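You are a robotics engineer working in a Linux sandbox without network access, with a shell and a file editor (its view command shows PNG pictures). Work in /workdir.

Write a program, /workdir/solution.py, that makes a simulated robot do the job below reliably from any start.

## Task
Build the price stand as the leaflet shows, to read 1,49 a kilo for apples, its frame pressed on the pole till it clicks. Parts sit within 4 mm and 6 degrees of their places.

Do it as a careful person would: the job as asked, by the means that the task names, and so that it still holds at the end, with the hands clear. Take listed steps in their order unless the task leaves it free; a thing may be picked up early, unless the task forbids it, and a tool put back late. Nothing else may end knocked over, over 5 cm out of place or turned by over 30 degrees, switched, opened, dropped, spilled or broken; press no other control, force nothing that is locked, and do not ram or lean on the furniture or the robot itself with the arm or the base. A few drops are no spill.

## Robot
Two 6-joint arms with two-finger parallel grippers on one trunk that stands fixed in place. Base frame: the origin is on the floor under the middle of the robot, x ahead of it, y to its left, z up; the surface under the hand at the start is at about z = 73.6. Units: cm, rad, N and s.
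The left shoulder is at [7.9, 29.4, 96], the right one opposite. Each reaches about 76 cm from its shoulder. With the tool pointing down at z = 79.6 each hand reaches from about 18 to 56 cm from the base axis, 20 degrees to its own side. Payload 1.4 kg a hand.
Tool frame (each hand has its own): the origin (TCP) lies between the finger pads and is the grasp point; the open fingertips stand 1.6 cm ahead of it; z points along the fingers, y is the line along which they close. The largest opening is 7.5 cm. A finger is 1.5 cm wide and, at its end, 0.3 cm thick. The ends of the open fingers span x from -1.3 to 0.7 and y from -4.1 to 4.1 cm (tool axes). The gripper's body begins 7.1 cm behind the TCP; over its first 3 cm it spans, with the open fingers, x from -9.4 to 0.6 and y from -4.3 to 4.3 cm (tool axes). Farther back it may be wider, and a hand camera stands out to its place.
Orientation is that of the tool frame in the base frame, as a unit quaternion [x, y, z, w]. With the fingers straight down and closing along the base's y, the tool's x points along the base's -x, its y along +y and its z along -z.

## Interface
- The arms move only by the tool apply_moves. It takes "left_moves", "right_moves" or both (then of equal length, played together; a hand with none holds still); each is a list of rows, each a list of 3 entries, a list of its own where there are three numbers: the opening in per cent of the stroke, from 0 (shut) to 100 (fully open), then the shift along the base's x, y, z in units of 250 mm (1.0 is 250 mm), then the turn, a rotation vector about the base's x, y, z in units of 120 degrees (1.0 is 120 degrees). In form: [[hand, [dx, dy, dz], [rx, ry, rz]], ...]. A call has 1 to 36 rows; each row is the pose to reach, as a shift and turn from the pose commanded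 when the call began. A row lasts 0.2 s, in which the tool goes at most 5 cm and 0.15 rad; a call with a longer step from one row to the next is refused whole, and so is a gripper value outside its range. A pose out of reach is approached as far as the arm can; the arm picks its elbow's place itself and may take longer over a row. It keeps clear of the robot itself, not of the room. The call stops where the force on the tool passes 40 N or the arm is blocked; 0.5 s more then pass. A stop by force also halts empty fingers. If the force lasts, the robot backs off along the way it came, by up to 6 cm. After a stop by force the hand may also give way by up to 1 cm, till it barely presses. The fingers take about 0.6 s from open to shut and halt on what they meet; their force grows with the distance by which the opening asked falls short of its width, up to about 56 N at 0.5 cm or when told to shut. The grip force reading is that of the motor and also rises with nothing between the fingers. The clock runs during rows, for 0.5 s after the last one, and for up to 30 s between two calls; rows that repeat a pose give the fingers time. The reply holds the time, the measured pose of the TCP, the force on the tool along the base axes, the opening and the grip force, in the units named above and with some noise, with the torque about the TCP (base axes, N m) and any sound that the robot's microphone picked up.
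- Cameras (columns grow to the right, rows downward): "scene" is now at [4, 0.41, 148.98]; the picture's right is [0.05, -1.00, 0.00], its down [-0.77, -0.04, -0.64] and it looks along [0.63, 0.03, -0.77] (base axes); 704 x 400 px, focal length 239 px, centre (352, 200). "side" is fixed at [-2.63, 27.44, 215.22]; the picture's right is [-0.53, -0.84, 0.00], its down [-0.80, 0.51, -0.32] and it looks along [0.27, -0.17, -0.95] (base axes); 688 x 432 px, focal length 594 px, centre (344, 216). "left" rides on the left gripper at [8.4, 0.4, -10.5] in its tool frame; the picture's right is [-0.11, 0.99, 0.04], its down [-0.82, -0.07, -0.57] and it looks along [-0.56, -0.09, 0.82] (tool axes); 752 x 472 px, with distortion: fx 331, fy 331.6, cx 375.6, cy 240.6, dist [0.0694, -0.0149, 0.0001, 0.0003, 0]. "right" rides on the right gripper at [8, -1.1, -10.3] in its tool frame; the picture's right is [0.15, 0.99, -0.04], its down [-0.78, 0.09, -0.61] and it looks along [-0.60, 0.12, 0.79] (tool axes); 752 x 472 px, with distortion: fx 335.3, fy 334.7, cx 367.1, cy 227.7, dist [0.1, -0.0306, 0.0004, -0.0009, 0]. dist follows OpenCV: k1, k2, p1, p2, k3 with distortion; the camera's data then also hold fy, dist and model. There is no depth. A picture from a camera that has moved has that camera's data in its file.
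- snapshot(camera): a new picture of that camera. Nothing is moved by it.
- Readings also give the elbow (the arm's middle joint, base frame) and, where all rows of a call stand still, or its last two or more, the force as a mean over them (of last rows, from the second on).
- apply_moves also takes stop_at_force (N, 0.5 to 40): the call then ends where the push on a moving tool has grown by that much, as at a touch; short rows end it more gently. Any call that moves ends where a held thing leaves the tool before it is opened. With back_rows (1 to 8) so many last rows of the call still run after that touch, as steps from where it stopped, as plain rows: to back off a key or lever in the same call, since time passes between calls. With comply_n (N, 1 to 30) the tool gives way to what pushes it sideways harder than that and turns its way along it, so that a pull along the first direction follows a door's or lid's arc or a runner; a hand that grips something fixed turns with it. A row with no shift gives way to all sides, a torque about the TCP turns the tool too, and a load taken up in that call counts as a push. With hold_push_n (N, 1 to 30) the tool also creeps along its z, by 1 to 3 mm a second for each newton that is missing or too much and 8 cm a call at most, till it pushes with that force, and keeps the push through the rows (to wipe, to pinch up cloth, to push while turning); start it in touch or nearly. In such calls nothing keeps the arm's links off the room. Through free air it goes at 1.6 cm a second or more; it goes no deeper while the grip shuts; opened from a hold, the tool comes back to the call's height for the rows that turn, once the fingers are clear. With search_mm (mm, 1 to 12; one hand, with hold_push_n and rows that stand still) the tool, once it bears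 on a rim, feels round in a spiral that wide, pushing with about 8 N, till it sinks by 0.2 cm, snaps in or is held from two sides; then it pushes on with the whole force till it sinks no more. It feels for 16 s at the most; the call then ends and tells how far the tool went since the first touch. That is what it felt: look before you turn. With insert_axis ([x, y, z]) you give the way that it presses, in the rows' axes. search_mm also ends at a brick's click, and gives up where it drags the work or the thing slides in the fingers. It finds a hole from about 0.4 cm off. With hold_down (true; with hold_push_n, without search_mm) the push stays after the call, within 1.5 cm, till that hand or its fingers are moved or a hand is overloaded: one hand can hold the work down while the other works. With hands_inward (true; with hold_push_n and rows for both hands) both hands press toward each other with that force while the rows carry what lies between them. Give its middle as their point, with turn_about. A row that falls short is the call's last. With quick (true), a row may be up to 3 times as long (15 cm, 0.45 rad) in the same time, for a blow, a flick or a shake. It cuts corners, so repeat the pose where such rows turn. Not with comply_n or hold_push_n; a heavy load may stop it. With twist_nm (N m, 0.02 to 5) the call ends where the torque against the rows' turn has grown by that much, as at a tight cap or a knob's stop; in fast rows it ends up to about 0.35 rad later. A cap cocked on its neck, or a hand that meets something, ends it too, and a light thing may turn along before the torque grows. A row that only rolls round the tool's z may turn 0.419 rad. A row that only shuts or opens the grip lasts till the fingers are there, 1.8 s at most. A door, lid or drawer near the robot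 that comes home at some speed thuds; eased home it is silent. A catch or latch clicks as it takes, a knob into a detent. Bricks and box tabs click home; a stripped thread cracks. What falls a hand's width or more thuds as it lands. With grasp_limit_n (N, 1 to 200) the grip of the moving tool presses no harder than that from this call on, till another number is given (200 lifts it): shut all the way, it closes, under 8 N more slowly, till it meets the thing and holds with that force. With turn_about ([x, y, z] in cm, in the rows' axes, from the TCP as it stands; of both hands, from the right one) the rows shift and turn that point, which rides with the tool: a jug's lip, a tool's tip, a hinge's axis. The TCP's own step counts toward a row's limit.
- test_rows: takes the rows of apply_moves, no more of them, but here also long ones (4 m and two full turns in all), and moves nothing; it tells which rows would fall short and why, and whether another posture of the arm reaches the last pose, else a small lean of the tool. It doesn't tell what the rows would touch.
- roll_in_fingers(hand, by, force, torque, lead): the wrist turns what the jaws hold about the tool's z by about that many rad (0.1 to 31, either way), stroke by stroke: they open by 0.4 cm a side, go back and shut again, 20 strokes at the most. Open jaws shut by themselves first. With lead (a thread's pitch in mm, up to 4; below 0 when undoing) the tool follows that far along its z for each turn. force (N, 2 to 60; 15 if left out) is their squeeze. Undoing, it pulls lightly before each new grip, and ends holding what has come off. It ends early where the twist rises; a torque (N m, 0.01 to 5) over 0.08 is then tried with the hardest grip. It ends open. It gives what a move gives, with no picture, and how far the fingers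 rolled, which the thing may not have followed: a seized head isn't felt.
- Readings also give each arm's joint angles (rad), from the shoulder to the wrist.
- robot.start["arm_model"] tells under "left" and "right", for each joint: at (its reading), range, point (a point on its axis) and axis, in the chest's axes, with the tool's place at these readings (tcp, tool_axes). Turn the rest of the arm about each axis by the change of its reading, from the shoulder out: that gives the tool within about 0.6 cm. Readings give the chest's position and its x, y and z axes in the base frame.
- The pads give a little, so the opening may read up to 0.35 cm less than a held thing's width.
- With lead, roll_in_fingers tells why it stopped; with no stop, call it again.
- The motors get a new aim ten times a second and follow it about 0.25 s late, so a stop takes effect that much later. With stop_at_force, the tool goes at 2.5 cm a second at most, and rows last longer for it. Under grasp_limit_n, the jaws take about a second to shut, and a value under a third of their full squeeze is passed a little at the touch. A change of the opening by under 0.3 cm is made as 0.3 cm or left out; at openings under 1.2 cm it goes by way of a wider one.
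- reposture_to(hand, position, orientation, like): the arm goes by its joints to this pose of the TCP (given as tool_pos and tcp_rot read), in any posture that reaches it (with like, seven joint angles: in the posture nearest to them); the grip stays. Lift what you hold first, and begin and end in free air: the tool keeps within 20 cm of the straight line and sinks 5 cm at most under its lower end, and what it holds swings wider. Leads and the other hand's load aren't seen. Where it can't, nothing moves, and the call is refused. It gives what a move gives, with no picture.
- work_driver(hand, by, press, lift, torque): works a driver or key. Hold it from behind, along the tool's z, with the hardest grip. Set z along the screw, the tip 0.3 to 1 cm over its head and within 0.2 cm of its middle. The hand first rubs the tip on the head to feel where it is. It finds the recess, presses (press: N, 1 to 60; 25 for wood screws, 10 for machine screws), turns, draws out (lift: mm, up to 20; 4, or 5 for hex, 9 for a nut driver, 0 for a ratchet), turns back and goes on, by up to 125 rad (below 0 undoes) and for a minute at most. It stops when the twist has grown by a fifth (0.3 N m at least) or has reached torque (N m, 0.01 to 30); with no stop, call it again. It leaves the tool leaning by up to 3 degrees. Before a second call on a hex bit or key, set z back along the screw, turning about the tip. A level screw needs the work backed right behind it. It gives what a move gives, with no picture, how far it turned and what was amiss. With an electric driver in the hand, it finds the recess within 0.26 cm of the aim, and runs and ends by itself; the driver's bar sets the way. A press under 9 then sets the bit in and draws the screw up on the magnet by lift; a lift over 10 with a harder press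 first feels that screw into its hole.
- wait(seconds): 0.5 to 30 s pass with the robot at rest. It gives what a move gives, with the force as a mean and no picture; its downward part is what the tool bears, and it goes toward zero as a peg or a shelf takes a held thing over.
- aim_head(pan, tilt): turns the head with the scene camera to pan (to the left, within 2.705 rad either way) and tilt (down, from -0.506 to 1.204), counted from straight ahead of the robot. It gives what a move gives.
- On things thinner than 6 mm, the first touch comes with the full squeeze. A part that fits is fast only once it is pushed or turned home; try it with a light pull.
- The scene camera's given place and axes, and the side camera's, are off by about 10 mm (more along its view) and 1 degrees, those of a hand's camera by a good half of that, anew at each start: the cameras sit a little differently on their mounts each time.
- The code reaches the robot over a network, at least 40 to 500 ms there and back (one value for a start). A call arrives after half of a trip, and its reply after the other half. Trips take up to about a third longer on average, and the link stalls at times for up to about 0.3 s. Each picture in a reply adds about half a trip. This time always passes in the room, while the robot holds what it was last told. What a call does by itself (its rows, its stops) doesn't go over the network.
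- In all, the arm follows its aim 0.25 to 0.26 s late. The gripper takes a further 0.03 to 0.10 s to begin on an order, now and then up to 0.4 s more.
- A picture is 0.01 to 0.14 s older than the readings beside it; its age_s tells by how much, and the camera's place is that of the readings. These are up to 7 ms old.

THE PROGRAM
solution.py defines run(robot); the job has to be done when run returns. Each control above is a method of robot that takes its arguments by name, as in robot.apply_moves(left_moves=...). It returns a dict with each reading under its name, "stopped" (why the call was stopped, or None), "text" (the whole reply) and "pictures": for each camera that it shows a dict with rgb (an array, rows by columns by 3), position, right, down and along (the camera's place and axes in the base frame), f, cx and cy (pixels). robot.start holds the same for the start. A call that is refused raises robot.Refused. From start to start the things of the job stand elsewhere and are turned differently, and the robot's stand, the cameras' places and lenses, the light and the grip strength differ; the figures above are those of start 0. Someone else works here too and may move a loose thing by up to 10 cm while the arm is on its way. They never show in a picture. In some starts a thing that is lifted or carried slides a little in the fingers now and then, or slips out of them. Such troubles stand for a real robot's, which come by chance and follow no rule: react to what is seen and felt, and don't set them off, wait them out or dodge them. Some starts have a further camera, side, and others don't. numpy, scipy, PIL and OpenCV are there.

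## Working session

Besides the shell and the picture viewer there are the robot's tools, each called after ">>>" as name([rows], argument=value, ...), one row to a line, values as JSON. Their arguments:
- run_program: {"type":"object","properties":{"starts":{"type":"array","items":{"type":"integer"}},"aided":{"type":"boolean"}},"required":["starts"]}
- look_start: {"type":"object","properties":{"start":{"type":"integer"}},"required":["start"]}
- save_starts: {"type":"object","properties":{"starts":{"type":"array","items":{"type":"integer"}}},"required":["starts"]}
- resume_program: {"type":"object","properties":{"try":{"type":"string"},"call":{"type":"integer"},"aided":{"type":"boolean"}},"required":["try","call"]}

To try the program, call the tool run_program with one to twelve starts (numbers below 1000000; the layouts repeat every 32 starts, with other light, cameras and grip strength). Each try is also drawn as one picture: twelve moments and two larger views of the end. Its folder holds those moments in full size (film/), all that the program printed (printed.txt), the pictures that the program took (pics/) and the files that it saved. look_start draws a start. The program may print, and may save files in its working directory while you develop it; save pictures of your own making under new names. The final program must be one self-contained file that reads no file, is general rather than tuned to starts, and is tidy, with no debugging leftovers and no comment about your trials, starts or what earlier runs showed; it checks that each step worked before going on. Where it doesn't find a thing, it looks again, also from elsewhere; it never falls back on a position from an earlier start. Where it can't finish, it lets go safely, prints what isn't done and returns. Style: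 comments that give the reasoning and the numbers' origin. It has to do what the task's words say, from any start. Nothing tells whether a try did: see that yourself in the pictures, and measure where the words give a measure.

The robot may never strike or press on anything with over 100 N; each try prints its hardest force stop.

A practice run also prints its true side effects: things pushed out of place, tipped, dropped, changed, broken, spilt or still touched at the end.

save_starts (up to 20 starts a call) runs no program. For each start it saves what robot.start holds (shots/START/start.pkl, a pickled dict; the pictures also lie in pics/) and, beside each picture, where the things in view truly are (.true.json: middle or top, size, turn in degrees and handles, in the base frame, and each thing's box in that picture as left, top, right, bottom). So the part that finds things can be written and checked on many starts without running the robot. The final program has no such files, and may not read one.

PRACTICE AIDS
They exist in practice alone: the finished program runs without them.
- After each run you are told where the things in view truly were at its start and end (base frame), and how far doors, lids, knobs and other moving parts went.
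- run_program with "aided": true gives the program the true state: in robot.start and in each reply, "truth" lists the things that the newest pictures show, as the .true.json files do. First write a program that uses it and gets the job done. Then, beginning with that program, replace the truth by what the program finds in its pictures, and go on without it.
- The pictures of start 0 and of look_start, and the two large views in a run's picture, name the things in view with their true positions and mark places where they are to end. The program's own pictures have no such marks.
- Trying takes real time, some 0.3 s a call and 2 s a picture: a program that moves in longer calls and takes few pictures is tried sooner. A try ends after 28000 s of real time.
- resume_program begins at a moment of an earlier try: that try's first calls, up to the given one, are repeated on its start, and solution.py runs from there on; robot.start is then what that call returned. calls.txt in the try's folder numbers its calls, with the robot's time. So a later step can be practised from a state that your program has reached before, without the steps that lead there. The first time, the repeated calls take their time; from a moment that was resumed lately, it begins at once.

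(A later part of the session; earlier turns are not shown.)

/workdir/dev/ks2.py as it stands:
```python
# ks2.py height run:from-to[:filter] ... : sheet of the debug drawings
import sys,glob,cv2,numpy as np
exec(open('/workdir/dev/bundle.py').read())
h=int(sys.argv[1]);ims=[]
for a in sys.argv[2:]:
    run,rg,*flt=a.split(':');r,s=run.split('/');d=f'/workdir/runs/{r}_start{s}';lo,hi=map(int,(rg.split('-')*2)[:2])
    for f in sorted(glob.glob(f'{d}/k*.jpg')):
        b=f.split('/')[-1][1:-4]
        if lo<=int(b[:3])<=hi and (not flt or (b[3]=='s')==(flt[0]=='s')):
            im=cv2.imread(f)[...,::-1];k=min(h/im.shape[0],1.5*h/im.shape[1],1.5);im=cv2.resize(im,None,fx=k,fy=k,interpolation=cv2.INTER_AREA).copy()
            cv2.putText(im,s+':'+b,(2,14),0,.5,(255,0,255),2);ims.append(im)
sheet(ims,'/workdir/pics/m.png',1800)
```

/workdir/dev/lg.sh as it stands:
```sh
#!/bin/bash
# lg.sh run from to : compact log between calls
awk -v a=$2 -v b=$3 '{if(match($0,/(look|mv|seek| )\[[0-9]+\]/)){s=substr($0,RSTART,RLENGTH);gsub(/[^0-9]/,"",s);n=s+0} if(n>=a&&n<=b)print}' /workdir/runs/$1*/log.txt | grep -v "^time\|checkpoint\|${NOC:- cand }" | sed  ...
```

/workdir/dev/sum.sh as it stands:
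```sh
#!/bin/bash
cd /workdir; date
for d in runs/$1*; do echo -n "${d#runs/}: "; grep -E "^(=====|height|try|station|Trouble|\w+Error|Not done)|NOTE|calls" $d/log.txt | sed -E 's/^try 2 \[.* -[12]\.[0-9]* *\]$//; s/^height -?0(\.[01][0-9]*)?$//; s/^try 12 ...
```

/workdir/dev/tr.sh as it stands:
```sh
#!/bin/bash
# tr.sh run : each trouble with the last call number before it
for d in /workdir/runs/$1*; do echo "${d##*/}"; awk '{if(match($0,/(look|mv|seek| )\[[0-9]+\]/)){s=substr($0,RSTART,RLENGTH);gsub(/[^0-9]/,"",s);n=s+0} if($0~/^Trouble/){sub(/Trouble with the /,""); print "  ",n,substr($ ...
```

>>> run_program(starts=[459,461,462,466,469,470,471,472,474,476,477,479])

```text
start 459: the program ran to its end; ended at 811 s after 318 calls; force stops 0; side effects: none; picture: runs/049_start459/film.png
truly, at the start (base frame, cm): price stand foot middle [51.1, 1.1, 75.6], turned 175.0 degrees; square pole middle [45.7, 14.6, 79.2], turned -81.0 degrees; figure one tile middle [40.0, -31.7, 77.9], turned -78.0 degrees; figure four tile middle [47.6, -30.1, 77.9], turned -78.0 degrees; figure nine tile middle [44.7, -16.5, 77.9], turned -78.0 degrees; kilo tile middle [38.1, -16.8, 77.9], turned -72.0 degrees; apple card middle [49.9, 28.4, 81.1], turned -89.0 degrees; price frame middle [73.9, 31.8, 75.2], turned 93.0 degrees; figure seven tile middle [38.6, -24.9, 77.9], turned -78.0 degrees; figure six tile middle [46.2, -23.3, 77.9], turned -78.0 degrees; tile rack middle [42.5, -24.0, 75.5], turned -78.0 degrees; parts board middle [45.6, 25.5, 75.7], turned -89.0 degrees; leaflet middle [73.4, -9.3, 87.4], turned -88.0 degrees
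truly, at the end (base frame, cm): price stand foot middle [31.4, 1.4, 75.6], turned 64.0 degrees; square pole middle [31.4, 1.4, 79.0], turned -26.0 degrees; figure one tile middle [25.2, 3.8, 87.1], turned -26.0 degrees; figure four tile middle [29.2, 1.9, 87.1], turned -26.0 degrees; figure nine tile middle [33.2, -0.1, 87.1], turned -26.0 degrees; kilo tile middle [37.2, -2.0, 87.1], turned -26.0 degrees; apple card middle [31.5, 1.6, 90.4], turned -26.0 degrees; price frame middle [31.4, 1.4, 85.2], turned -26.0 degrees; figure seven tile middle [38.7, -24.9, 77.9], turned -78.0 degrees; parts board middle [45.6, 25.5, 75.7], turned -90.0 degrees

start 461: the program ran to its end; ended at 816 s after 304 calls; force stops 0; side effects: none; picture: runs/049_start461/film.png
truly, at the start (base frame, cm): price stand foot middle [52.5, -2.8, 75.9], turned 2.0 degrees; square pole middle [46.6, 19.5, 79.7], turned 174.0 degrees; figure one tile middle [43.1, -31.7, 78.3], turned -88.0 degrees; figure four tile middle [51.0, -31.3, 78.3], turned -88.0 degrees; figure nine tile middle [42.2, -16.9, 78.3], turned -88.0 degrees; kilo tile middle [50.7, -16.6, 78.3], turned -88.0 degrees; apple card middle [50.4, 34.4, 81.7], turned -87.0 degrees; price frame middle [35.5, 31.6, 76.1], turned -41.0 degrees; figure seven tile middle [42.5, -24.3, 78.3], turned -88.0 degrees; tile rack middle [46.8, -24.1, 75.7], turned -88.0 degrees; figure six tile middle [51.0, -24.0, 78.3], turned -88.0 degrees; parts board middle [46.0, 31.1, 76.0], turned -87.0 degrees
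truly, at the end (base frame, cm): price stand foot middle [31.7, 0.1, 75.9], turned 66.0 degrees; square pole middle [31.7, 0.1, 79.5], turned 157.0 degrees; figure one tile middle [25.0, 2.4, 88.1], turned -23.0 degrees; figure four tile middle [29.3, 0.5, 88.1], turned -23.0 degrees; figure nine tile middle [33.6, -1.3, 88.1], turned -23.0 degrees; kilo tile middle [37.9, -3.1, 88.1], turned -23.0 degrees; apple card middle [31.9, 0.4, 91.6], turned -23.0 degrees; price frame middle [31.7, 0.1, 86.1], turned -23.0 degrees; figure seven tile middle [42.9, -24.3, 78.3], turned -88.0 degrees; parts board middle [45.8, 31.2, 76.0], turned -88.0 degrees

start 462: the program ran to its end; ended at 502 s after 170 calls; force stops 0; side effects: none; picture: runs/049_start462/film.png
truly, at the start (base frame, cm): price stand foot middle [37.5, 8.7, 75.4], turned 4.0 degrees; square pole middle [42.3, 21.1, 79.2], turned 92.0 degrees; figure one tile middle [37.6, -22.8, 77.8], turned -72.0 degrees; figure four tile middle [45.2, -20.4, 77.8], turned -72.0 degrees; figure nine tile middle [32.9, -8.8, 77.8], turned -72.0 degrees; kilo tile middle [40.9, -6.2, 77.8], turned -72.0 degrees; apple card middle [44.4, 36.2, 81.2], turned -82.0 degrees; price frame middle [31.9, 31.1, 75.4], turned 103.0 degrees; figure seven tile middle [35.1, -15.8, 77.8], turned -72.0 degrees; figure six tile middle [43.2, -13.2, 77.8], turned -72.0 degrees; tile rack middle [39.1, -14.5, 75.2], turned -72.0 degrees; parts board middle [40.8, 32.6, 75.5], turned -82.0 degrees; leaflet middle [64.6, 17.9, 87.0], turned -91.0 degrees
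truly, at the end (base frame, cm): price stand foot middle [28.9, 8.6, 75.4], turned -45.0 degrees; square pole middle [28.9, 8.5, 79.0], turned 45.0 degrees; figure one tile middle [37.8, -23.1, 77.8], turned -72.0 degrees; figure four tile middle [45.4, -20.7, 77.8], turned -72.0 degrees; figure nine tile middle [33.4, -9.2, 77.8], turned -72.0 degrees; kilo tile middle [41.0, -6.6, 77.8], turned -73.0 degrees; apple card middle [44.4, 36.2, 81.2], turned -82.0 degrees; price frame middle [38.1, 6.7, 75.5], turned 51.0 degrees; parts board middle [40.8, 32.6, 75.5], turned -82.0 degrees; figure seven tile middle [35.4, -16.1, 77.8], turned -72.0 degrees

start 466: the program ran to its end; ended at 769 s after 302 calls; force stops 0; side effects: none; picture: runs/049_start466/film.png
truly, at the start (base frame, cm): price stand foot middle [29.0, 11.5, 75.3], turned 178.0 degrees; square pole middle [42.1, 28.2, 79.1], turned -163.0 degrees; figure one tile middle [40.6, -20.8, 77.7], turned -108.0 degrees; figure four tile middle [48.4, -23.4, 77.7], turned -108.0 degrees; figure nine tile middle [45.2, -6.6, 77.7], turned -108.0 degrees; kilo tile middle [53.4, -9.3, 77.7], turned -108.0 degrees; apple card middle [40.8, 43.7, 81.2], turned -68.0 degrees; price frame middle [29.5, 33.3, 75.4], turned -80.0 degrees; parts board middle [37.6, 39.1, 75.4], turned -68.0 degrees; leaflet middle [65.7, 16.6, 86.9], turned -79.0 degrees; figure seven tile middle [42.9, -13.7, 77.7], turned -108.0 degrees; figure six tile middle [51.0, -16.4, 77.7], turned -108.0 degrees; tile rack middle [47.0, -15.1, 75.1], turned -108.0 degrees
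truly, at the end (base frame, cm): price stand foot middle [26.8, 2.8, 75.3], turned -175.0 degrees; square pole middle [26.8, 2.8, 78.9], turned 97.0 degrees; figure one tile middle [25.4, 9.9, 87.6], turned -83.0 degrees; figure four tile middle [26.0, 5.1, 87.6], turned -83.0 degrees; figure nine tile middle [26.6, 0.4, 87.6], turned -83.0 degrees; kilo tile middle [27.1, -4.3, 87.6], turned -83.0 degrees; apple card middle [27.1, 2.9, 91.1], turned -83.0 degrees; price frame middle [26.8, 2.8, 85.6], turned -83.0 degrees; parts board middle [37.7, 39.1, 75.4], turned -68.0 degrees

start 469: the program ran to its end; ended at 1233 s after 417 calls; force stops 0; side effects: none; picture: runs/049_start469/film.png
truly, at the start (base frame, cm): price stand foot middle [38.3, -8.1, 76.1], turned -3.0 degrees; square pole middle [57.7, 3.0, 79.8], turned 89.0 degrees; figure one tile middle [43.2, -32.5, 78.4], turned -137.0 degrees; figure four tile middle [48.7, -38.4, 78.4], turned -137.0 degrees; figure nine tile middle [53.9, -22.5, 78.4], turned -137.0 degrees; kilo tile middle [59.4, -28.5, 78.4], turned -137.0 degrees; apple card middle [63.9, 16.9, 81.8], turned -97.0 degrees; price frame middle [49.3, 27.5, 76.1], turned 32.0 degrees; figure six tile middle [54.1, -33.5, 78.4], turned -137.0 degrees; figure seven tile middle [48.5, -27.5, 78.4], turned -137.0 degrees; parts board middle [59.0, 14.4, 76.2], turned -97.0 degrees; tile rack middle [51.4, -30.6, 75.8], turned -137.0 degrees
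truly, at the end (base frame, cm): price stand foot middle [29.8, 0.5, 76.1], turned 5.0 degrees; square pole middle [29.8, 0.5, 79.6], turned 6.0 degrees; figure one tile middle [28.6, 7.3, 88.1], turned -84.0 degrees; figure four tile middle [29.0, 2.8, 88.1], turned -84.0 degrees; figure nine tile middle [29.4, -1.9, 88.1], turned -84.0 degrees; kilo tile middle [30.0, -6.5, 88.1], turned -84.0 degrees; apple card middle [30.1, 0.5, 91.5], turned -84.0 degrees; price frame middle [29.8, 0.5, 86.1], turned -84.0 degrees; figure seven tile middle [48.4, -27.4, 78.4], turned -137.0 degrees; figure six tile middle [54.0, -33.4, 78.4], turned -137.0 degrees; tile rack middle [51.3, -30.5, 75.8], turned -137.0 degrees

start 470: the program ran to its end; ended at 892 s after 342 calls; force stops 0; side effects: none; picture: runs/049_start470/film.png
truly, at the start (base frame, cm): price stand foot middle [40.2, 7.6, 76.2], turned 143.0 degrees; square pole middle [42.2, 29.1, 80.2], turned -162.0 degrees; figure one tile middle [39.3, -23.5, 78.7], turned -115.0 degrees; figure four tile middle [47.1, -27.1, 78.7], turned -115.0 degrees; figure nine tile middle [45.5, -9.3, 78.7], turned -115.0 degrees; kilo tile middle [53.6, -13.0, 78.7], turned -115.0 degrees; apple card middle [43.6, 45.2, 82.3], turned -77.0 degrees; price frame middle [32.1, 34.7, 76.6], turned -159.0 degrees; parts board middle [39.6, 41.0, 76.3], turned -77.0 degrees; figure seven tile middle [42.3, -16.3, 78.7], turned -115.0 degrees; figure six tile middle [50.3, -20.0, 78.7], turned -115.0 degrees; tile rack middle [46.3, -18.2, 76.0], turned -115.0 degrees; leaflet middle [68.0, 10.2, 87.7], turned -86.0 degrees
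truly, at the end (base frame, cm): price stand foot middle [29.4, 6.0, 76.2], turned 115.0 degrees; square pole middle [29.4, 6.0, 80.0], turned 116.0 degrees; figure one tile middle [25.7, 12.4, 89.0], turned -64.0 degrees; figure four tile middle [27.8, 8.0, 89.0], turned -64.0 degrees; figure nine tile middle [29.9, 3.6, 89.0], turned -64.0 degrees; kilo tile middle [32.1, -0.9, 89.0], turned -64.0 degrees; apple card middle [29.7, 6.1, 92.6], turned -64.0 degrees; price frame middle [29.4, 6.0, 86.9], turned -64.0 degrees; parts board middle [39.9, 41.0, 76.3], turned -76.0 degrees

start 471: the program ran to its end; ended at 1089 s after 455 calls; force stops 0; side effects: none; picture: runs/049_start471/film.png
truly, at the start (base frame, cm): price stand foot middle [35.7, 6.3, 75.5], turned -176.0 degrees; square pole middle [45.3, 34.9, 79.1], turned 45.0 degrees; figure one tile middle [50.0, -6.4, 77.7], turned -96.0 degrees; figure four tile middle [57.5, -7.2, 77.7], turned -96.0 degrees; figure nine tile middle [51.5, 7.5, 77.7], turned -96.0 degrees; kilo tile middle [59.0, 6.7, 77.7], turned -96.0 degrees; apple card middle [39.8, 47.1, 81.0], turned -51.0 degrees; price frame middle [34.5, 30.0, 75.5], turned 69.0 degrees; parts board middle [38.4, 43.5, 75.6], turned -51.0 degrees; figure seven tile middle [50.8, 0.5, 77.7], turned -96.0 degrees; tile rack middle [54.5, 0.1, 75.3], turned -96.0 degrees; figure six tile middle [58.3, -0.3, 77.7], turned -96.0 degrees
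truly, at the end (base frame, cm): price stand foot middle [37.1, 4.6, 75.5], turned 169.0 degrees; square pole middle [37.1, 4.5, 78.9], turned -101.0 degrees; figure one tile middle [37.8, 11.2, 87.0], turned -101.0 degrees; figure four tile middle [36.9, 6.8, 87.0], turned -101.0 degrees; figure nine tile middle [36.1, 2.5, 87.0], turned -101.0 degrees; kilo tile middle [35.3, -1.9, 87.0], turned -101.0 degrees; apple card middle [37.3, 4.5, 90.3], turned 79.0 degrees; price frame middle [37.1, 4.5, 85.1], turned -101.0 degrees; parts board middle [38.4, 43.5, 75.6], turned -51.0 degrees

start 472: the program ran to its end; ended at 764 s after 307 calls; force stops 0; side effects: none; picture: runs/049_start472/film.png
truly, at the start (base frame, cm): price stand foot middle [49.3, 7.1, 74.8], turned 40.0 degrees; square pole middle [41.5, 25.1, 78.5], turned 80.0 degrees; figure one tile middle [43.4, -22.7, 77.1], turned -88.0 degrees; figure four tile middle [51.1, -22.5, 77.1], turned -88.0 degrees; figure nine tile middle [43.0, -8.4, 77.1], turned -88.0 degrees; kilo tile middle [50.7, -8.2, 77.1], turned -88.0 degrees; apple card middle [48.4, 38.3, 80.5], turned -100.0 degrees; price frame middle [65.9, 20.9, 74.3], turned 92.0 degrees; figure seven tile middle [43.2, -15.6, 77.1], turned -88.0 degrees; tile rack middle [47.1, -15.5, 74.6], turned -88.0 degrees; figure six tile middle [50.9, -15.3, 77.1], turned -88.0 degrees; parts board middle [43.5, 36.2, 74.9], turned -100.0 degrees
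truly, at the end (base frame, cm): price stand foot middle [34.2, 6.0, 74.8], turned 34.0 degrees; square pole middle [34.2, 6.1, 78.3], turned 35.0 degrees; figure one tile middle [39.6, 10.4, 86.7], turned -145.0 degrees; figure four tile middle [35.8, 7.8, 86.7], turned -145.0 degrees; figure nine tile middle [32.0, 5.2, 86.7], turned -145.0 degrees; kilo tile middle [28.2, 2.6, 86.7], turned -145.0 degrees; apple card middle [34.4, 5.7, 90.0], turned -145.0 degrees; price frame middle [34.2, 6.1, 84.7], turned -145.0 degrees; parts board middle [43.5, 36.2, 74.9], turned -100.0 degrees

start 474: the program ran to its end; ended at 1025 s after 364 calls; force stops 0; side effects: none; picture: runs/049_start474/film.png
truly, at the start (base frame, cm): price stand foot middle [34.3, -1.9, 76.4], turned -10.0 degrees; square pole middle [52.3, 16.7, 79.9], turned 71.0 degrees; figure one tile middle [29.5, -28.6, 78.6], turned -94.0 degrees; figure four tile middle [36.8, -29.1, 78.6], turned -94.0 degrees; figure nine tile middle [30.5, -15.0, 78.6], turned -94.0 degrees; kilo tile middle [37.8, -15.5, 78.6], turned -94.0 degrees; apple card middle [58.4, 26.6, 81.7], turned -101.0 degrees; price frame middle [34.3, 20.8, 75.9], turned -35.0 degrees; figure seven tile middle [30.0, -21.8, 78.6], turned -94.0 degrees; figure six tile middle [37.3, -22.3, 78.6], turned -94.0 degrees; tile rack middle [33.6, -22.0, 76.2], turned -94.0 degrees; leaflet middle [65.9, -16.0, 88.2], turned -92.0 degrees; parts board middle [53.7, 24.7, 76.5], turned -101.0 degrees
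truly, at the end (base frame, cm): price stand foot middle [34.3, -1.9, 76.4], turned -10.0 degrees; square pole middle [34.3, -1.9, 79.7], turned -10.0 degrees; figure one tile middle [35.0, 4.6, 87.7], turned -101.0 degrees; figure four tile middle [34.2, 0.3, 87.7], turned -101.0 degrees; figure nine tile middle [33.4, -3.9, 87.7], turned -101.0 degrees; kilo tile middle [32.6, -8.2, 87.7], turned -101.0 degrees; apple card middle [34.7, -2.0, 90.8], turned -101.0 degrees; price frame middle [34.3, -1.9, 85.8], turned -101.0 degrees; figure seven tile middle [30.1, -21.8, 78.6], turned -94.0 degrees; figure six tile middle [37.6, -22.3, 78.6], turned -94.0 degrees; tile rack middle [33.8, -22.0, 76.2], turned -94.0 degrees

start 476: the program ran to its end; ended at 710 s after 311 calls; force stops 0; side effects: none; picture: runs/049_start476/film.png
truly, at the start (base frame, cm): price stand foot middle [37.5, 8.4, 75.1], turned 11.0 degrees; square pole middle [41.3, 20.2, 78.6], turned 69.0 degrees; figure one tile middle [49.3, -28.9, 77.3], turned -46.0 degrees; figure four tile middle [54.5, -23.9, 77.3], turned -46.0 degrees; figure nine tile middle [39.9, -19.3, 77.3], turned -46.0 degrees; kilo tile middle [45.1, -14.3, 77.3], turned -46.0 degrees; apple card middle [50.0, 31.1, 80.4], turned -111.0 degrees; price frame middle [37.3, 36.4, 75.3], turned 11.0 degrees; parts board middle [45.1, 30.0, 75.2], turned -111.0 degrees; leaflet middle [67.7, 12.1, 86.9], turned -89.0 degrees; figure seven tile middle [44.6, -24.1, 77.3], turned -46.0 degrees; tile rack middle [47.2, -21.6, 74.9], turned -46.0 degrees; figure six tile middle [49.8, -19.1, 77.3], turned -46.0 degrees
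truly, at the end (base frame, cm): price stand foot middle [28.4, 0.7, 75.1], turned -44.0 degrees; square pole middle [28.4, 0.7, 78.4], turned 46.0 degrees; figure one tile middle [23.5, 4.8, 86.2], turned -44.0 degrees; figure four tile middle [26.5, 1.8, 86.2], turned -44.0 degrees; figure nine tile middle [29.6, -1.1, 86.2], turned -44.0 degrees; kilo tile middle [32.6, -4.1, 86.2], turned -44.0 degrees; apple card middle [28.6, 1.0, 89.3], turned -44.0 degrees; price frame middle [28.4, 0.7, 84.4], turned -44.0 degrees; parts board middle [45.1, 30.0, 75.2], turned -111.0 degrees; figure seven tile middle [44.7, -24.1, 77.3], turned -46.0 degrees

start 477: the program ran to its end; ended at 709 s after 318 calls; force stops 0; side effects: none; picture: runs/049_start477/film.png
truly, at the start (base frame, cm): price stand foot middle [41.4, -11.5, 75.3], turned -19.0 degrees; square pole middle [48.9, 9.4, 79.0], turned 106.0 degrees; figure one tile middle [45.3, -39.4, 77.6], turned -42.0 degrees; figure four tile middle [50.6, -33.6, 77.6], turned -42.0 degrees; figure nine tile middle [34.3, -29.8, 77.6], turned -42.0 degrees; kilo tile middle [39.9, -23.6, 77.6], turned -42.0 degrees; apple card middle [51.3, 24.4, 81.0], turned -82.0 degrees; price frame middle [38.3, 23.9, 75.5], turned 42.0 degrees; figure seven tile middle [39.7, -34.7, 77.6], turned -42.0 degrees; figure six tile middle [45.3, -28.5, 77.6], turned -42.0 degrees; tile rack middle [42.5, -31.6, 75.1], turned -42.0 degrees; parts board middle [47.2, 20.8, 75.4], turned -82.0 degrees
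truly, at the end (base frame, cm): price stand foot middle [32.2, -3.8, 75.3], turned -44.0 degrees; square pole middle [32.1, -3.8, 78.8], turned 46.0 degrees; figure one tile middle [26.8, 0.7, 87.3], turned -44.0 degrees; figure four tile middle [30.1, -2.5, 87.3], turned -44.0 degrees; figure nine tile middle [33.4, -5.7, 87.3], turned -44.0 degrees; kilo tile middle [36.8, -8.9, 87.3], turned -44.0 degrees; apple card middle [32.5, -3.5, 90.7], turned -44.0 degrees; price frame middle [32.1, -3.8, 85.3], turned -44.0 degrees; figure seven tile middle [39.8, -34.7, 77.6], turned -42.0 degrees; tile rack middle [42.6, -31.6, 75.1], turned -42.0 degrees; figure six tile middle [45.4, -28.5, 77.6], turned -42.0 degrees

start 479: the program ran to its end; ended at 889 s after 364 calls; force stops 0; side effects: price board tipped; price card on the floor; price board is still touched; picture: runs/049_start479/film.png
truly, at the start (base frame, cm): price stand foot middle [58.0, -5.4, 75.6], turned 124.0 degrees; square pole middle [55.2, 16.5, 79.5], turned 106.0 degrees; figure one tile middle [47.3, -35.4, 78.0], turned -88.0 degrees; figure four tile middle [55.4, -35.2, 78.0], turned -88.0 degrees; figure nine tile middle [46.8, -20.5, 78.0], turned -88.0 degrees; kilo tile middle [55.1, -20.2, 78.0], turned -88.0 degrees; apple card middle [53.6, 32.0, 81.5], turned -67.0 degrees; price frame middle [40.8, 16.8, 75.7], turned 56.0 degrees; figure seven tile middle [47.1, -27.9, 78.0], turned -88.0 degrees; parts board middle [50.6, 27.3, 75.8], turned -67.0 degrees; tile rack middle [51.1, -27.8, 75.4], turned -88.0 degrees; figure six tile middle [55.4, -27.7, 78.0], turned -88.0 degrees
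truly, at the end (base frame, cm): price stand foot middle [32.7, -10.5, 75.6], turned -155.0 degrees; square pole middle [32.7, -10.5, 79.3], turned 26.0 degrees; figure one tile middle [29.0, -4.3, 88.1], turned -64.0 degrees; figure four tile middle [31.2, -8.6, 88.1], turned -64.0 degrees; figure nine tile middle [33.2, -12.9, 88.1], turned -64.0 degrees; kilo tile middle [35.2, -17.2, 88.1], turned -64.0 degrees; apple card middle [-33.9, 50.9, 0.2], turned -75.0 degrees; price frame middle [32.7, -10.5, 86.0], turned -64.0 degrees; figure seven tile middle [47.2, -27.9, 78.0], turned -88.0 degrees
```

```bash
cd /workdir && dev/tr.sh 049; dev/sum.sh 049 | cut -c1-420
```

```text
049_start459
049_start461
049_start462
   94 frame: the frame can't be seen where expected
   104 frame: the frame can't be seen where expected
   114 frame: the frame can't be seen where expected
   124 frame: the frame can't be seen where expected
   135 frame: the frame can't be seen where expected
   145 frame: the frame can't be seen where expected
   152 frame: the right arm didn't get where it was sent
049_start466
049_start469
   168 frame: the frame doesn't go in
049_start470
049_start471
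   51 frame: the frame can't be seen where expected
   183 tile four: the left hand can't reach that far
   316 card: the left arm was stopped (stopped in row 20 (left hand): the hel
   324 card: no hand can reach the card
   441 card: the card can't be seen where expected
   445 card: the left arm didn't get where it was sent
   449 card: the left arm didn't get where it was sent
   453 card: the left arm didn't get where it was sent
049_start472
049_start474
   58 frame: the left arm was stopped (stopped in row 8 (left hand): the hel
   77 frame: the left arm was stopped (stopped in row 7 (left hand): the hel
   101 frame: the frame can't be seen where expected
   113 frame: the frame can't be seen where expected
049_start476
049_start477
049_start479
   46 pole: the left arm didn't get where it was sent
   78 frame: the frame can't be seen where expected
   284 card: the card can't be seen where expected
   298 card: the card can't be found
   311 card: the card can't be found
   324 card: the card can't be found
   337 card: the card can't be found
   350 card: the card can't be found
   363 card: the card can't be found
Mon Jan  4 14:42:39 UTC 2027
049_start459: |su |fo |po try 2 [-0.1 0.06 -0.95] |fr |on |fo |ni |ki |ca height -0.23 |ch time 1116 calls 318 
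049_start461: |su |fo |po |fr try 17 |on |fo |ni |ki |ca |ch time 1056 calls 304 
049_start462: |su |fo |po |fr ! the frame can't be seen where expected |fr ! the frame can't be seen where expected |fr ! the frame can't be seen where expected |fr ! the frame can't be seen where expected |fr ! the frame can't be seen where expected |fr ! the frame can't be seen where expected |fr ! the right arm didn't get where it was sent Not done: frame, tile one, tile four, tile nine, tile kilo, card, check tim
049_start466: |su |fo |po |fr |on |fo |ni |ki |ca height -0.25 |ch time 1021 calls 302 
049_start469: |su |fo |po |fr try 2 [-0.73 0.74 0.08] try 2 [-0.34 0.5 0.06] try 2 [-0.52 0.61 0.08] try 2 [-0.29 0.37 0.07] ! the frame doesn't go in |fr try 2 [-0.21 0.41 0.05] try 2 [-0.5 0.48 0.06] |on |fo |ni |ki |ca |ch height -0.26 time 1683 calls 417 
049_start470: |su |fo |po try rock |fr try 2 [-0.56 -0.14 0.12] try 2 [-0.54 -0.03 0.13] |on |fo |ni |ki |ca height -0.28 |ch time 1118 calls 342 
049_start471: |su |fo |po |fr ! the frame can't be seen where expected |fr try 2 [-0.08 0.57 0.03] |on |fo ! the left hand can't reach that far |fo |ni |ki |ca  [316] ['heard: thud', 'stopped in row 20 (left hand): the held thing left the tool; the commanded pose is now the measured one'] ! the left arm was stopped (stopped in row 20 (left hand): the held thing left the tool; the commanded pose is now the measured on
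049_start472: |su |fo |po |fr |on |fo |ni |ki |ca |ch height -0.24 time 1038 calls 307 
049_start474: |su |fo |po |fr  [58] ['stopped in row 8 (left hand): the held thing left the tool; the commanded pose is now the measured one'] ! the left arm was stopped (stopped in row 8 (left hand): the held thing left the tool; the commanded pose is now the measured one |fr  [77] ['stopped in row 7 (left hand): the held thing left the tool; the commanded pose is now the measured one'] ! the left arm was stopped (s
049_start476: |su |fo |po |fr try 2 [-0.13 0.15 -0.95] |on |fo |ni |ki |ca height -0.24 |ch time 1050 calls 311 
049_start477: |su |fo |po |fr try 2 [ 0.11 0.01 -0.93] |on |fo |ni |ki |ca |ch time 930 calls 318 
049_start479: |su |fo |po ! the left arm didn't get where it was sent |po  [53] ['heard: thud, thud, thud'] |fr ! the frame can't be seen where expected |fr |on |fo |ni |ki |ca ! the card can't be seen where expected |ca ! the card can't be found |ca ! the card can't be found |ca ! the card can't be found |ca ! the card can't be found |ca ! the card can't be found |ca ! the card can't be found Not done: card, check t
```

```bash
cd /workdir && dev/lg.sh 049_start479 32 56 210; python3 dev/ks2.py 420 049/479:35-52
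```

```text
 look[32] r S[0.8] foot:0.8 dr[0.1 -0.0 0.0 -0.3 1.4 -0.4] d_foot[-0.0 0.0 0. 0.0 -0. -0.3]
===== pole
 mv[34] r travel 46.6 miss [0.1 -0.0 -0.1] F [0.6, -0.6, -2.1]
 mv[35] l travel 48.9 miss [-0.0 0.2 -0.0] F [-2.8, 1.5, -0.4]
 look[36] l S[0.6] board:0.7 card:0.8 pole:0.7 dl[-0.1 0.0 0.2 0.1 0.2 0.5] d_pole[0.0 -0.1 0. 0.9 -0.3 0.2]
 mv[37] l trace 2.2 miss [-0.1 -0. -0.1] F [-4.1, 1.6, 0.4]
 look[38] l S[0.6] board:0.7 card:0.9 pole:0.6 dl[0.0 -0. 0.0 0. 0.0 0.0] d_pole[-0.0 0.0 0. 0.1 -0.0 -0.2]
 mv[39] l trace 3.4 miss [-0.2 -0.1 -0.3] F [-4.7, 1.7, 0.1]
 look[40] l S[0.6] board:0.7 card:0.8 pole:0.6 dl[-0. -0.0 0.0 0.1 0.0 -0.0] d_pole[-0.0 -0.0 -0. 0.1 -0.1 -0.7]
 mv[41] l settle 0.3 miss [-0.1 0.1 -0.2] F [4.4, -1.2, -1.1] w4.09
 mv[42] l settle 0.3 miss [0.0 0.0 -0.1] F [3.8, -1.2, -0.6] w4.09
 mv[43] l grip 0.0 miss [0. -0.0 0.0] F [0.4, -1.1, -0.1] w1.37
 mv[45] l trace 3.5 miss [-1.3 0.1 -2.0] F [-0.7, -0.8, -5.3]
 look[46] l S[0.51, 0.5] pole:0.5 board:0.4 card:0.8 dl[0.1 -0.0 0.4 0.4 0.7 -0.1] d_pole[0.0 0.1 -0.4 -0.4 -0.2 -0.1]
Trouble with the pole: the left arm didn't get where it was sent
===== pole
 mv[49] l trace 5.0 miss [-1.3 1. -2.4] F [0.8, 0.7, -6.8]
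 mv[50] l travel 62.0 miss [0.2 -0.5 -0.9] F [1.6, 2.8, -1.3]
 seek[52] foot scene True 0.4s table
 seek[52] board scene False 0.0s table
 seek[52] board scene False 0.4s table
 seek[52] rack scene True 2.0s table
 [53] apply_moves: NOTE ['heard: thud, thud, thud']
 mv[53] l travel 65.5 miss [-0.0 0.1 -0.] F [-1.7, 3.6, -0.3]
 mv[54] r travel 38.4 miss [-0.2 0.0 -0.3] F [0.4, -0.7, 0.8]
 look[56] l+r S[0.7] foot:0.84/0.8 pole:0.77/0.8 dl[0.4 0.4 0.1 -0.8 1.1 0.5] dr[0.1 -0.1 -0.2 0.2 0.0 -0.5] d_pole[-0.5 -0.2 -0.3 -0.0 0.9 -0.0] d_foot[-0.0 -0.0 -0. -0. 0.1 0.0]
off [-0.5 -0.4 5.3 -0.1 0.9 -0.0]
```

View /workdir/pics/m.png

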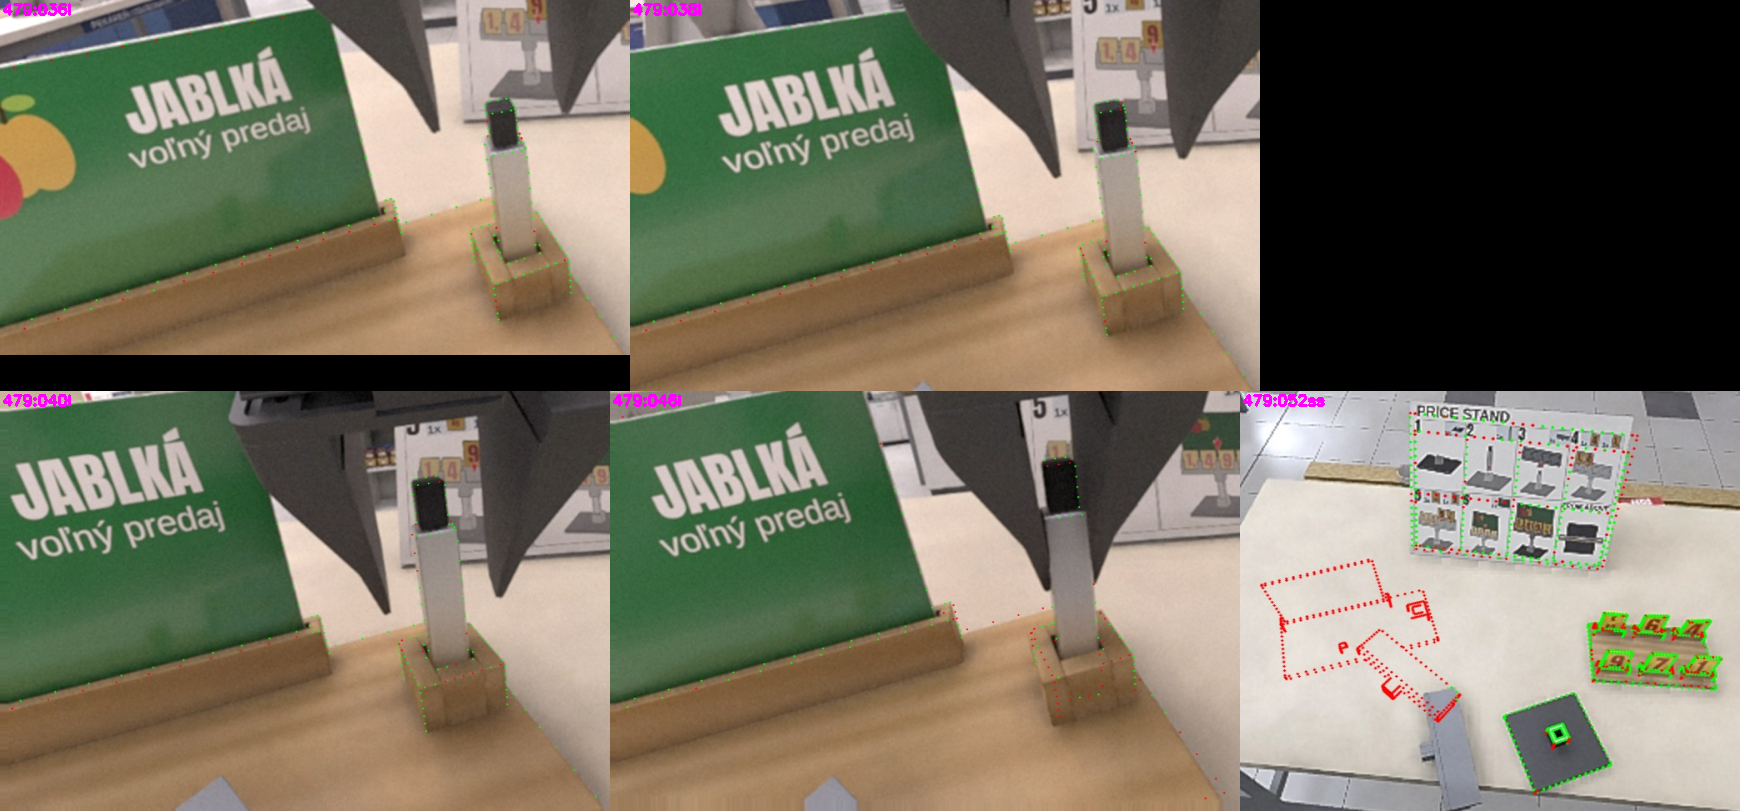

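```bash
cd /workdir && dev/lg.sh 049_start462 60 105 190 | grep -v settle; python3 dev/ks2.py 330 049/462:75-104
```

```text
 mv[61] l grip 0.0 miss [-0.0 -0.0 -0.] F [0.4, 0.7, 0.1] w2.55
 mv[63] l trace 5.0 miss [0.0 0.0 0.1] F [-0.6, 0.0, -1.8]
 look[65] l+r S[0.6] foot:0.94/0.9 pole:0.75/0.6 dl[0.0 -0.0 -0.1 0.0 0.1 0.0] dr[-0.0 0.0 -0.0 0.0 -0.0 0.0] d_pole[-0.0 0.0 -0.0 -0.1 0.1 -0.6]
height -0.03
===== frame
 mv[66] l travel 46.5 miss [-0.2 0.3 -0.2] F [0.0, 0.9, -2.1]
 mv[67] r travel 30.7 miss [0.0 -0.2 -0.2] F [-1.8, -3.2, 0.5]
 look[68] r S[0.58, 0.5] frame:0.5 dr[0.8 -0.5 0.1 2.4 3.3 1.1] d_frame[-0.2 0.3 0.2 -1.6 0.8 -0.7]
 mv[70] r travel 77.7 miss [-0.1 -0.0 -0.2] F [1.9, -1.1, 0.8]
 mv[71] l travel 26.3 miss [-0.0 -0.1 -0.0] F [-0.6, -0.1, 1.5]
 look[72] l S[0.56, 0.6] frame:0.6 dl[0.6 0.2 -1.5 -0.8 1.7 -0.2] d_frame[-0.3 -0.7 -0.0 3.9 -1.9 3.4]
 mv[73] l travel 26.4 miss [-0. 0.1 0.1] F [1.1, -1.7, -1.3]
 mv[75] r travel 78.3 miss [0.2 0.7 0.9] F [-0.6, -1.2, 1.2]
 look[76] r S[0.54, 0.5] frame:0.5 dr[0.1 0.1 0.2 -0.7 0.5 0.1] d_frame[0.3 0.8 -0.3 1.4 -0.2 0.7]
 mv[78] r travel 78.9 miss [-0.0 -0.0 -0.2] F [1.6, -0.9, 1.2]
 mv[79] l travel 36.1 miss [-0.1 0.0 -0.0] F [0.3, -0.5, 1.5]
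 look[80] l S[0.6] frame:0.6 dl[0.3 0.1 0.1 -0.4 0.3 -0.1] d_frame[0.1 0.0 0.0 -0.7 0.1 0.0]
 mv[81] l trace 2.2 miss [-0.0 0.1 -0.0] F [0.3, -0.2, 2.2]
 look[82] l S[0.61, 0.6] frame:0.6 dl[-0. -0.0 -0.0 -0.0 0.0 -0.0] d_frame[-0.0 -0.0 -0.0 -0.3 -0.0 -0.0]
 mv[83] l trace 3.4 miss [-0.0 0.0 -0.0] F [-0.8, 0.2, 1.0]
 look[84] l S[0.55, 0.5] frame:0.5 dl[-0.0 -0. 0.0 -0.0 -0.0 0.0] d_frame[-0.0 0.0 0. -0.5 0.1 -0.2]
 mv[86] l grip 0.0 miss [0.0 0.0 0.0] F [0.6, -0.6, -0.2] w5.49
 mv[88] l trace 3.0 miss [0.2 -0. 0.2] F [-0.9, -0.3, -3.9]
 look[89] l S[0.49, 0.4] frame:0.4 dl[0. -0. 0. 0. -0. -0.] d_frame[-0.0 -0.0 0.0 -0.0 0.4 0.0]
 mv[90] l travel 47.3 miss [0.1 -0.0 0.3] F [0.4, 0.6, -2.5]
 look[91] l S[0.6] frame:0.6 dl[-0. 0. 0. 0. -0. 0.] d_frame[-0.1 -0.0 0.0 -0.1 -0.0 0.8]
 mv[92] r travel 43.0 miss [-0.0 0.1 -0.0] F [2.3, 0.0, -0.6]
 look[94] r+l S[0.35, 0.2] frame:0.35/0.5 dr[0. 0. 0. 0. 0. 0.] dl[0. 0. 0. 0. 0. 0.] d_frame[0. 0. 0. 0. 0. 0.]
Trouble with the frame: the frame can't be seen where expected
===== frame
 mv[96] r travel 43.0 miss [-0.0 0.2 -0.1] F [-1.8, 1.6, -2.8]
 mv[97] l travel 64.1 miss [0.1 0.1 0.1] F [0.8, 0.1, -2.6]
 seek[99] foot scene True 0.5s table
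 seek[99] board scene True 0.7s table
 seek[99] rack scene True 2.4s table
 mv[100] l travel 52.6 miss [0. -0. 0.8] F [1.5, -1.2, 0.4]
 look[101] l S[0.53, 0.5] frame:0.5 dl[-0. 0. -0. -0. 0. 0.] d_frame[-0.0 0.1 -0.0 0.0 -0.1 -0.6]
 mv[102] r travel 48.7 miss [0.0 -0.0 0.3] F [1.7, 0.1, 2.0]
 look[104] r+l S[0.33, 0.3] frame:0.35/0.5 dr[0. 0. 0. 0. 0. 0.] dl[0. 0. 0. 0. 0. 0.] d_frame[0. 0. 0. 0. 0. 0.]
Trouble with the frame: the frame can't be seen where expected
===== frame
```

View /workdir/pics/m.png

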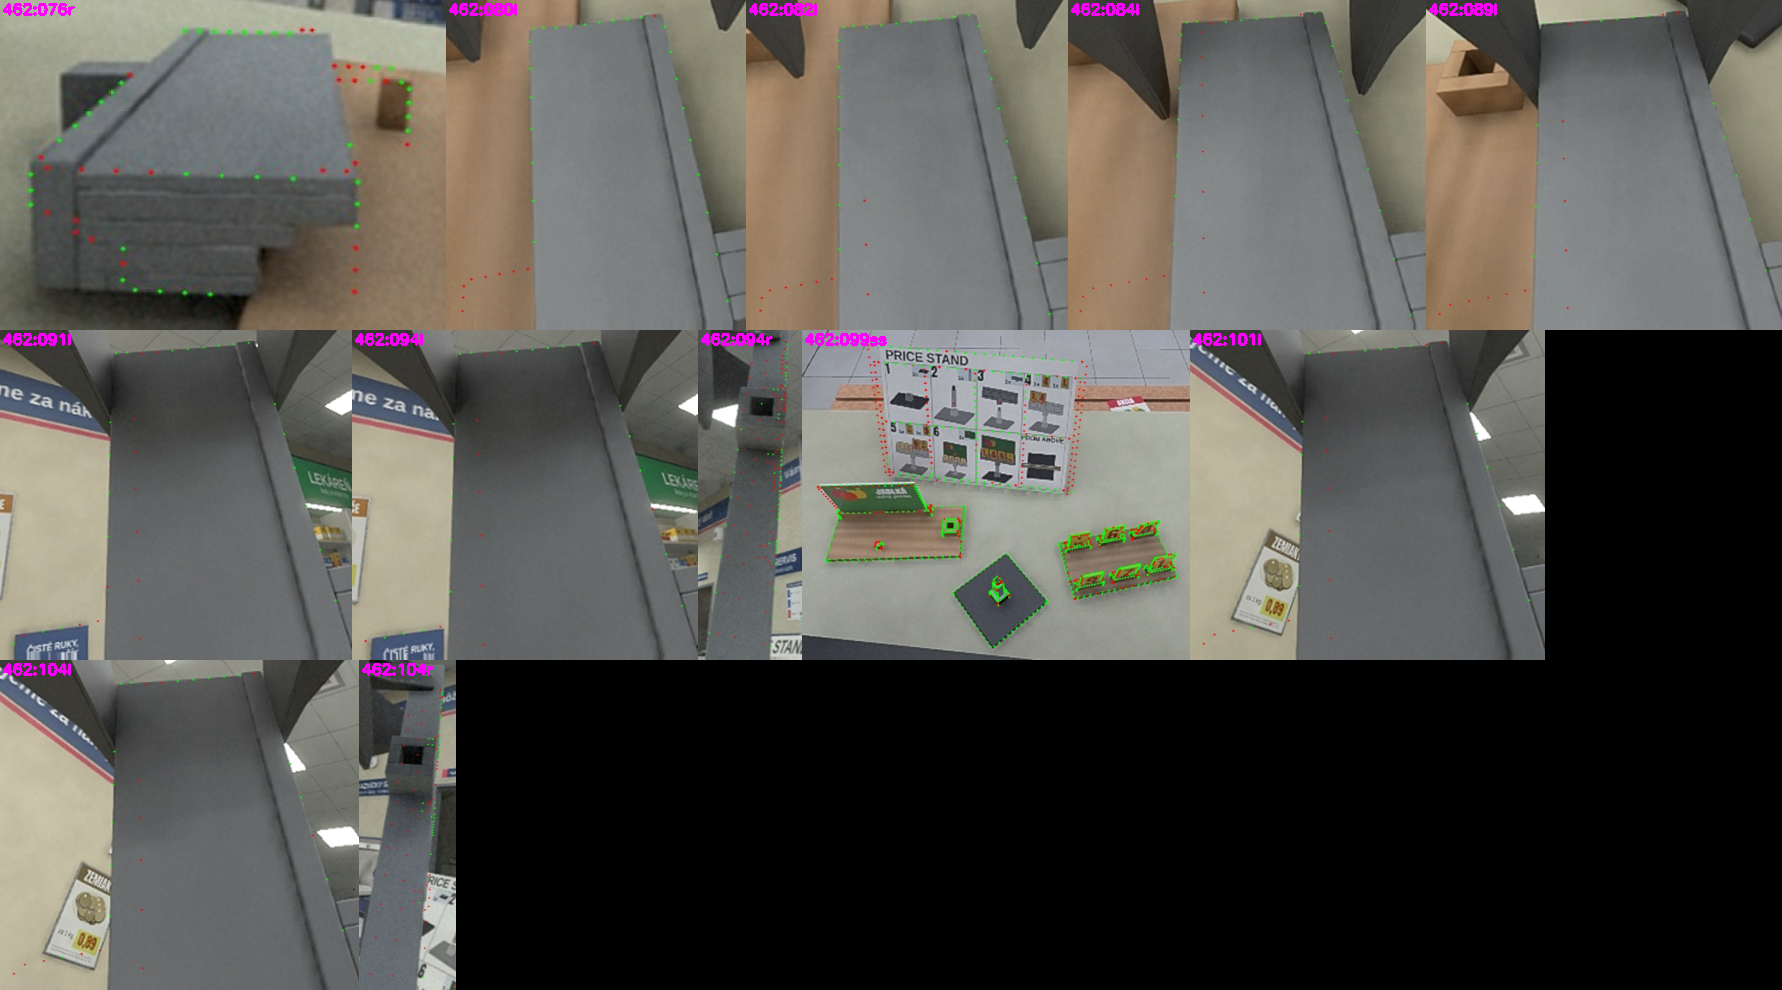

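```bash
cd /workdir && for s in 462 471 479; do echo $s; grep -E "cand frame|seek.* frame" runs/049_start$s/log.txt | head -22 | sed -E 's/ +/ /g; s/ cand frame//' | tr '\n' ';' | cut -c1-1300; echo; done; python3 dev/ks2.py 330 049/462:68-72 049/471:51-51 049/479:78-78 049/474:101-101 049/474:113-113; ls runs/049_start462/k0[01]*
```

```text
462
 [26.74 31.06 75.24] yaw 103 up 0.08 col 0.64 edge 0.67; [36.38 33.41 75.32] yaw -76 up -0.01 col 0.74 edge 0.55; [36.6 33.79 74.87] yaw -76 up -0.04 col 0.74 edge 0.54; [27.38 31.37 75.39] yaw -74 up 0.07 col 0.77 edge 0.28; [36.31 33.1 75.49] yaw 105 up -0.04 col 0.70 edge 0.25; [36.48 33.67 75.05] yaw 103 up -0.10 col 0.66 edge 0.25; seek[6] frame scene True 3.9s table; [28.2 30.35 74.96] yaw 103 up 0.11 col 0.62 edge 0.71; [37.62 32.52 75.52] yaw -77 up -0.01 col 0.73 edge 0.49; [37.8 32.69 75.24] yaw -76 up -0.03 col 0.75 edge 0.47; [28.88 30.42 75.16] yaw -77 up 0.14 col 0.66 edge 0.28; [37.92 32.71 74.97] yaw 103 up 0.01 col 0.75 edge 0.23; [35.75 33.44 74.86] yaw 109 up -0.03 col 0.54 edge 0.20; [37.92 32.75 75.08] yaw -76 up -0.03 col 0.75 edge 0.48; seek[10] frame scene True 5.7s table;

471
 [33.81 30.99 75.42] yaw 69 up -0.02 col 0.65 edge 0.65; [42.5 28.17 75.12] yaw -112 up 0.01 col 0.60 edge 0.51; [38.26 38.68 75.94] yaw 54 up 0.00 col 0.64 edge 0.18; [34.27 30.8 75.28] yaw -111 up 0.03 col 0.75 edge 0.33; [42.04 27.79 75.5 ] yaw 69 up -0.01 col 0.57 edge 0.29; [39.37 38.96 76.34] yaw -113 up -0.02 col 0.49 edge 0.22; seek[6] frame scene True 5.7s table; [31.82 31.19 75.41] yaw 69 up 0.01 col 0.61 edge 0.69; [40.39 28.03 74.92] yaw -111 up 0.07 col 0.62 edge 0.53; [41.68 30.74 75.07] yaw -112 up 0.01 col 0.62 edge 0.27; [32.15 30.79 75.8 ] yaw -111 up 0.06 col 0.73 edge 0.30; [40.21 27.98 75.58] yaw 70 up -0.04 col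 0.58 edge 0.27; [42.33 33.46 75.09] yaw 73 up 0.00 col 0.61 edge 0.14; [31.77 31.13 75.55] yaw 69 up -0.01 col 0.61 edge 0.68; seek[10] frame scene True 4.7s table; [23.74 29.25 75.38] yaw 65 up -0.04 col 0.69 edge 0.67; [32.07 25.53 74.97] yaw -115 up 0.04 col 0.60 edge 0.53; [29.24 36.39 75.18] yaw 34 up 0.02 col 0.49 edge 0.30; [24.06 29.12 75.12] yaw -115 up 0.03 col 0.73 edge 0.33; [31.39 25.25 75.15] yaw 64 up -0.03 col 0.56 edge 0.24; [29.22 36.69 75.11] yaw -124 up 0.03 col 0.44 edge 0.21; seek[55] frame scene True 0.7s table;

479
 [38.04 19.71 75.54] yaw 56 up -0.00 col 0.68 edge 0.64; [46.23 14.04 75.34] yaw -125 up 0.06 col 0.62 edge 0.54; [45.95 26.51 76.41] yaw 26 up 0.01 col 0.58 edge 0.30; [38.14 19.69 75.47] yaw -126 up 0.06 col 0.65 edge 0.33; [46.12 14.21 75.55] yaw 56 up -0.01 col 0.58 edge 0.28; [45.77 26.49 76.33] yaw -154 up 0.02 col 0.57 edge 0.22; seek[6] frame scene True 4.3s table; [37.98 19. 75.38] yaw 55 up 0.01 col 0.69 edge 0.67; [46.31 13.43 74.92] yaw -125 up 0.04 col 0.62 edge 0.51; [48.56 16.6 75.05] yaw -125 up 0.05 col 0.58 edge 0.28; [37.66 18.85 75.89] yaw -127 up 0.14 col 0.65 edge 0.30; [45.91 13.43 75.5 ] yaw 55 up -0.04 col 0.57 edge 0.25; [46.26 13.6 74.9 ] yaw 56 up -0.02 col 0.57 edge 0.25; [38.04 18.97 75.25] yaw 56 up 0.01 col 0.70 edge 0.67; seek[10] frame scene True 5.4s table; [27.99 11.37 75.04] yaw 19 up -0.01 col 0.60 edge 0.70; [28.9 3.34 75.29] yaw -174 up 0.02 col 0.60 edge 0.29; [36.03 5.58 75.11] yaw -150 up 0.01 col 0.50 edge 0.18; [27.95 11.34 74.92] yaw -161 up 0.03 col 0.59 edge 0.36; [28.62 4.41 75.06] yaw 2 up 0.00 col 0.50 edge 0.24; [35.95 5.56 75.04] yaw 29 up -0.02 col 0.52 edge 0.17; seek[82] frame scene True 0.5s table;

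runs/049_start462/k008l.jpg
runs/049_start462/k010r.jpg
runs/049_start462/k010sl.jpg
runs/049_start462/k010sr.jpg
runs/049_start462/k010ss.jpg
runs/049_start462/k013l.jpg
runs/049_start462/k015l.jpg
runs/049_start462/k018l.jpg
```

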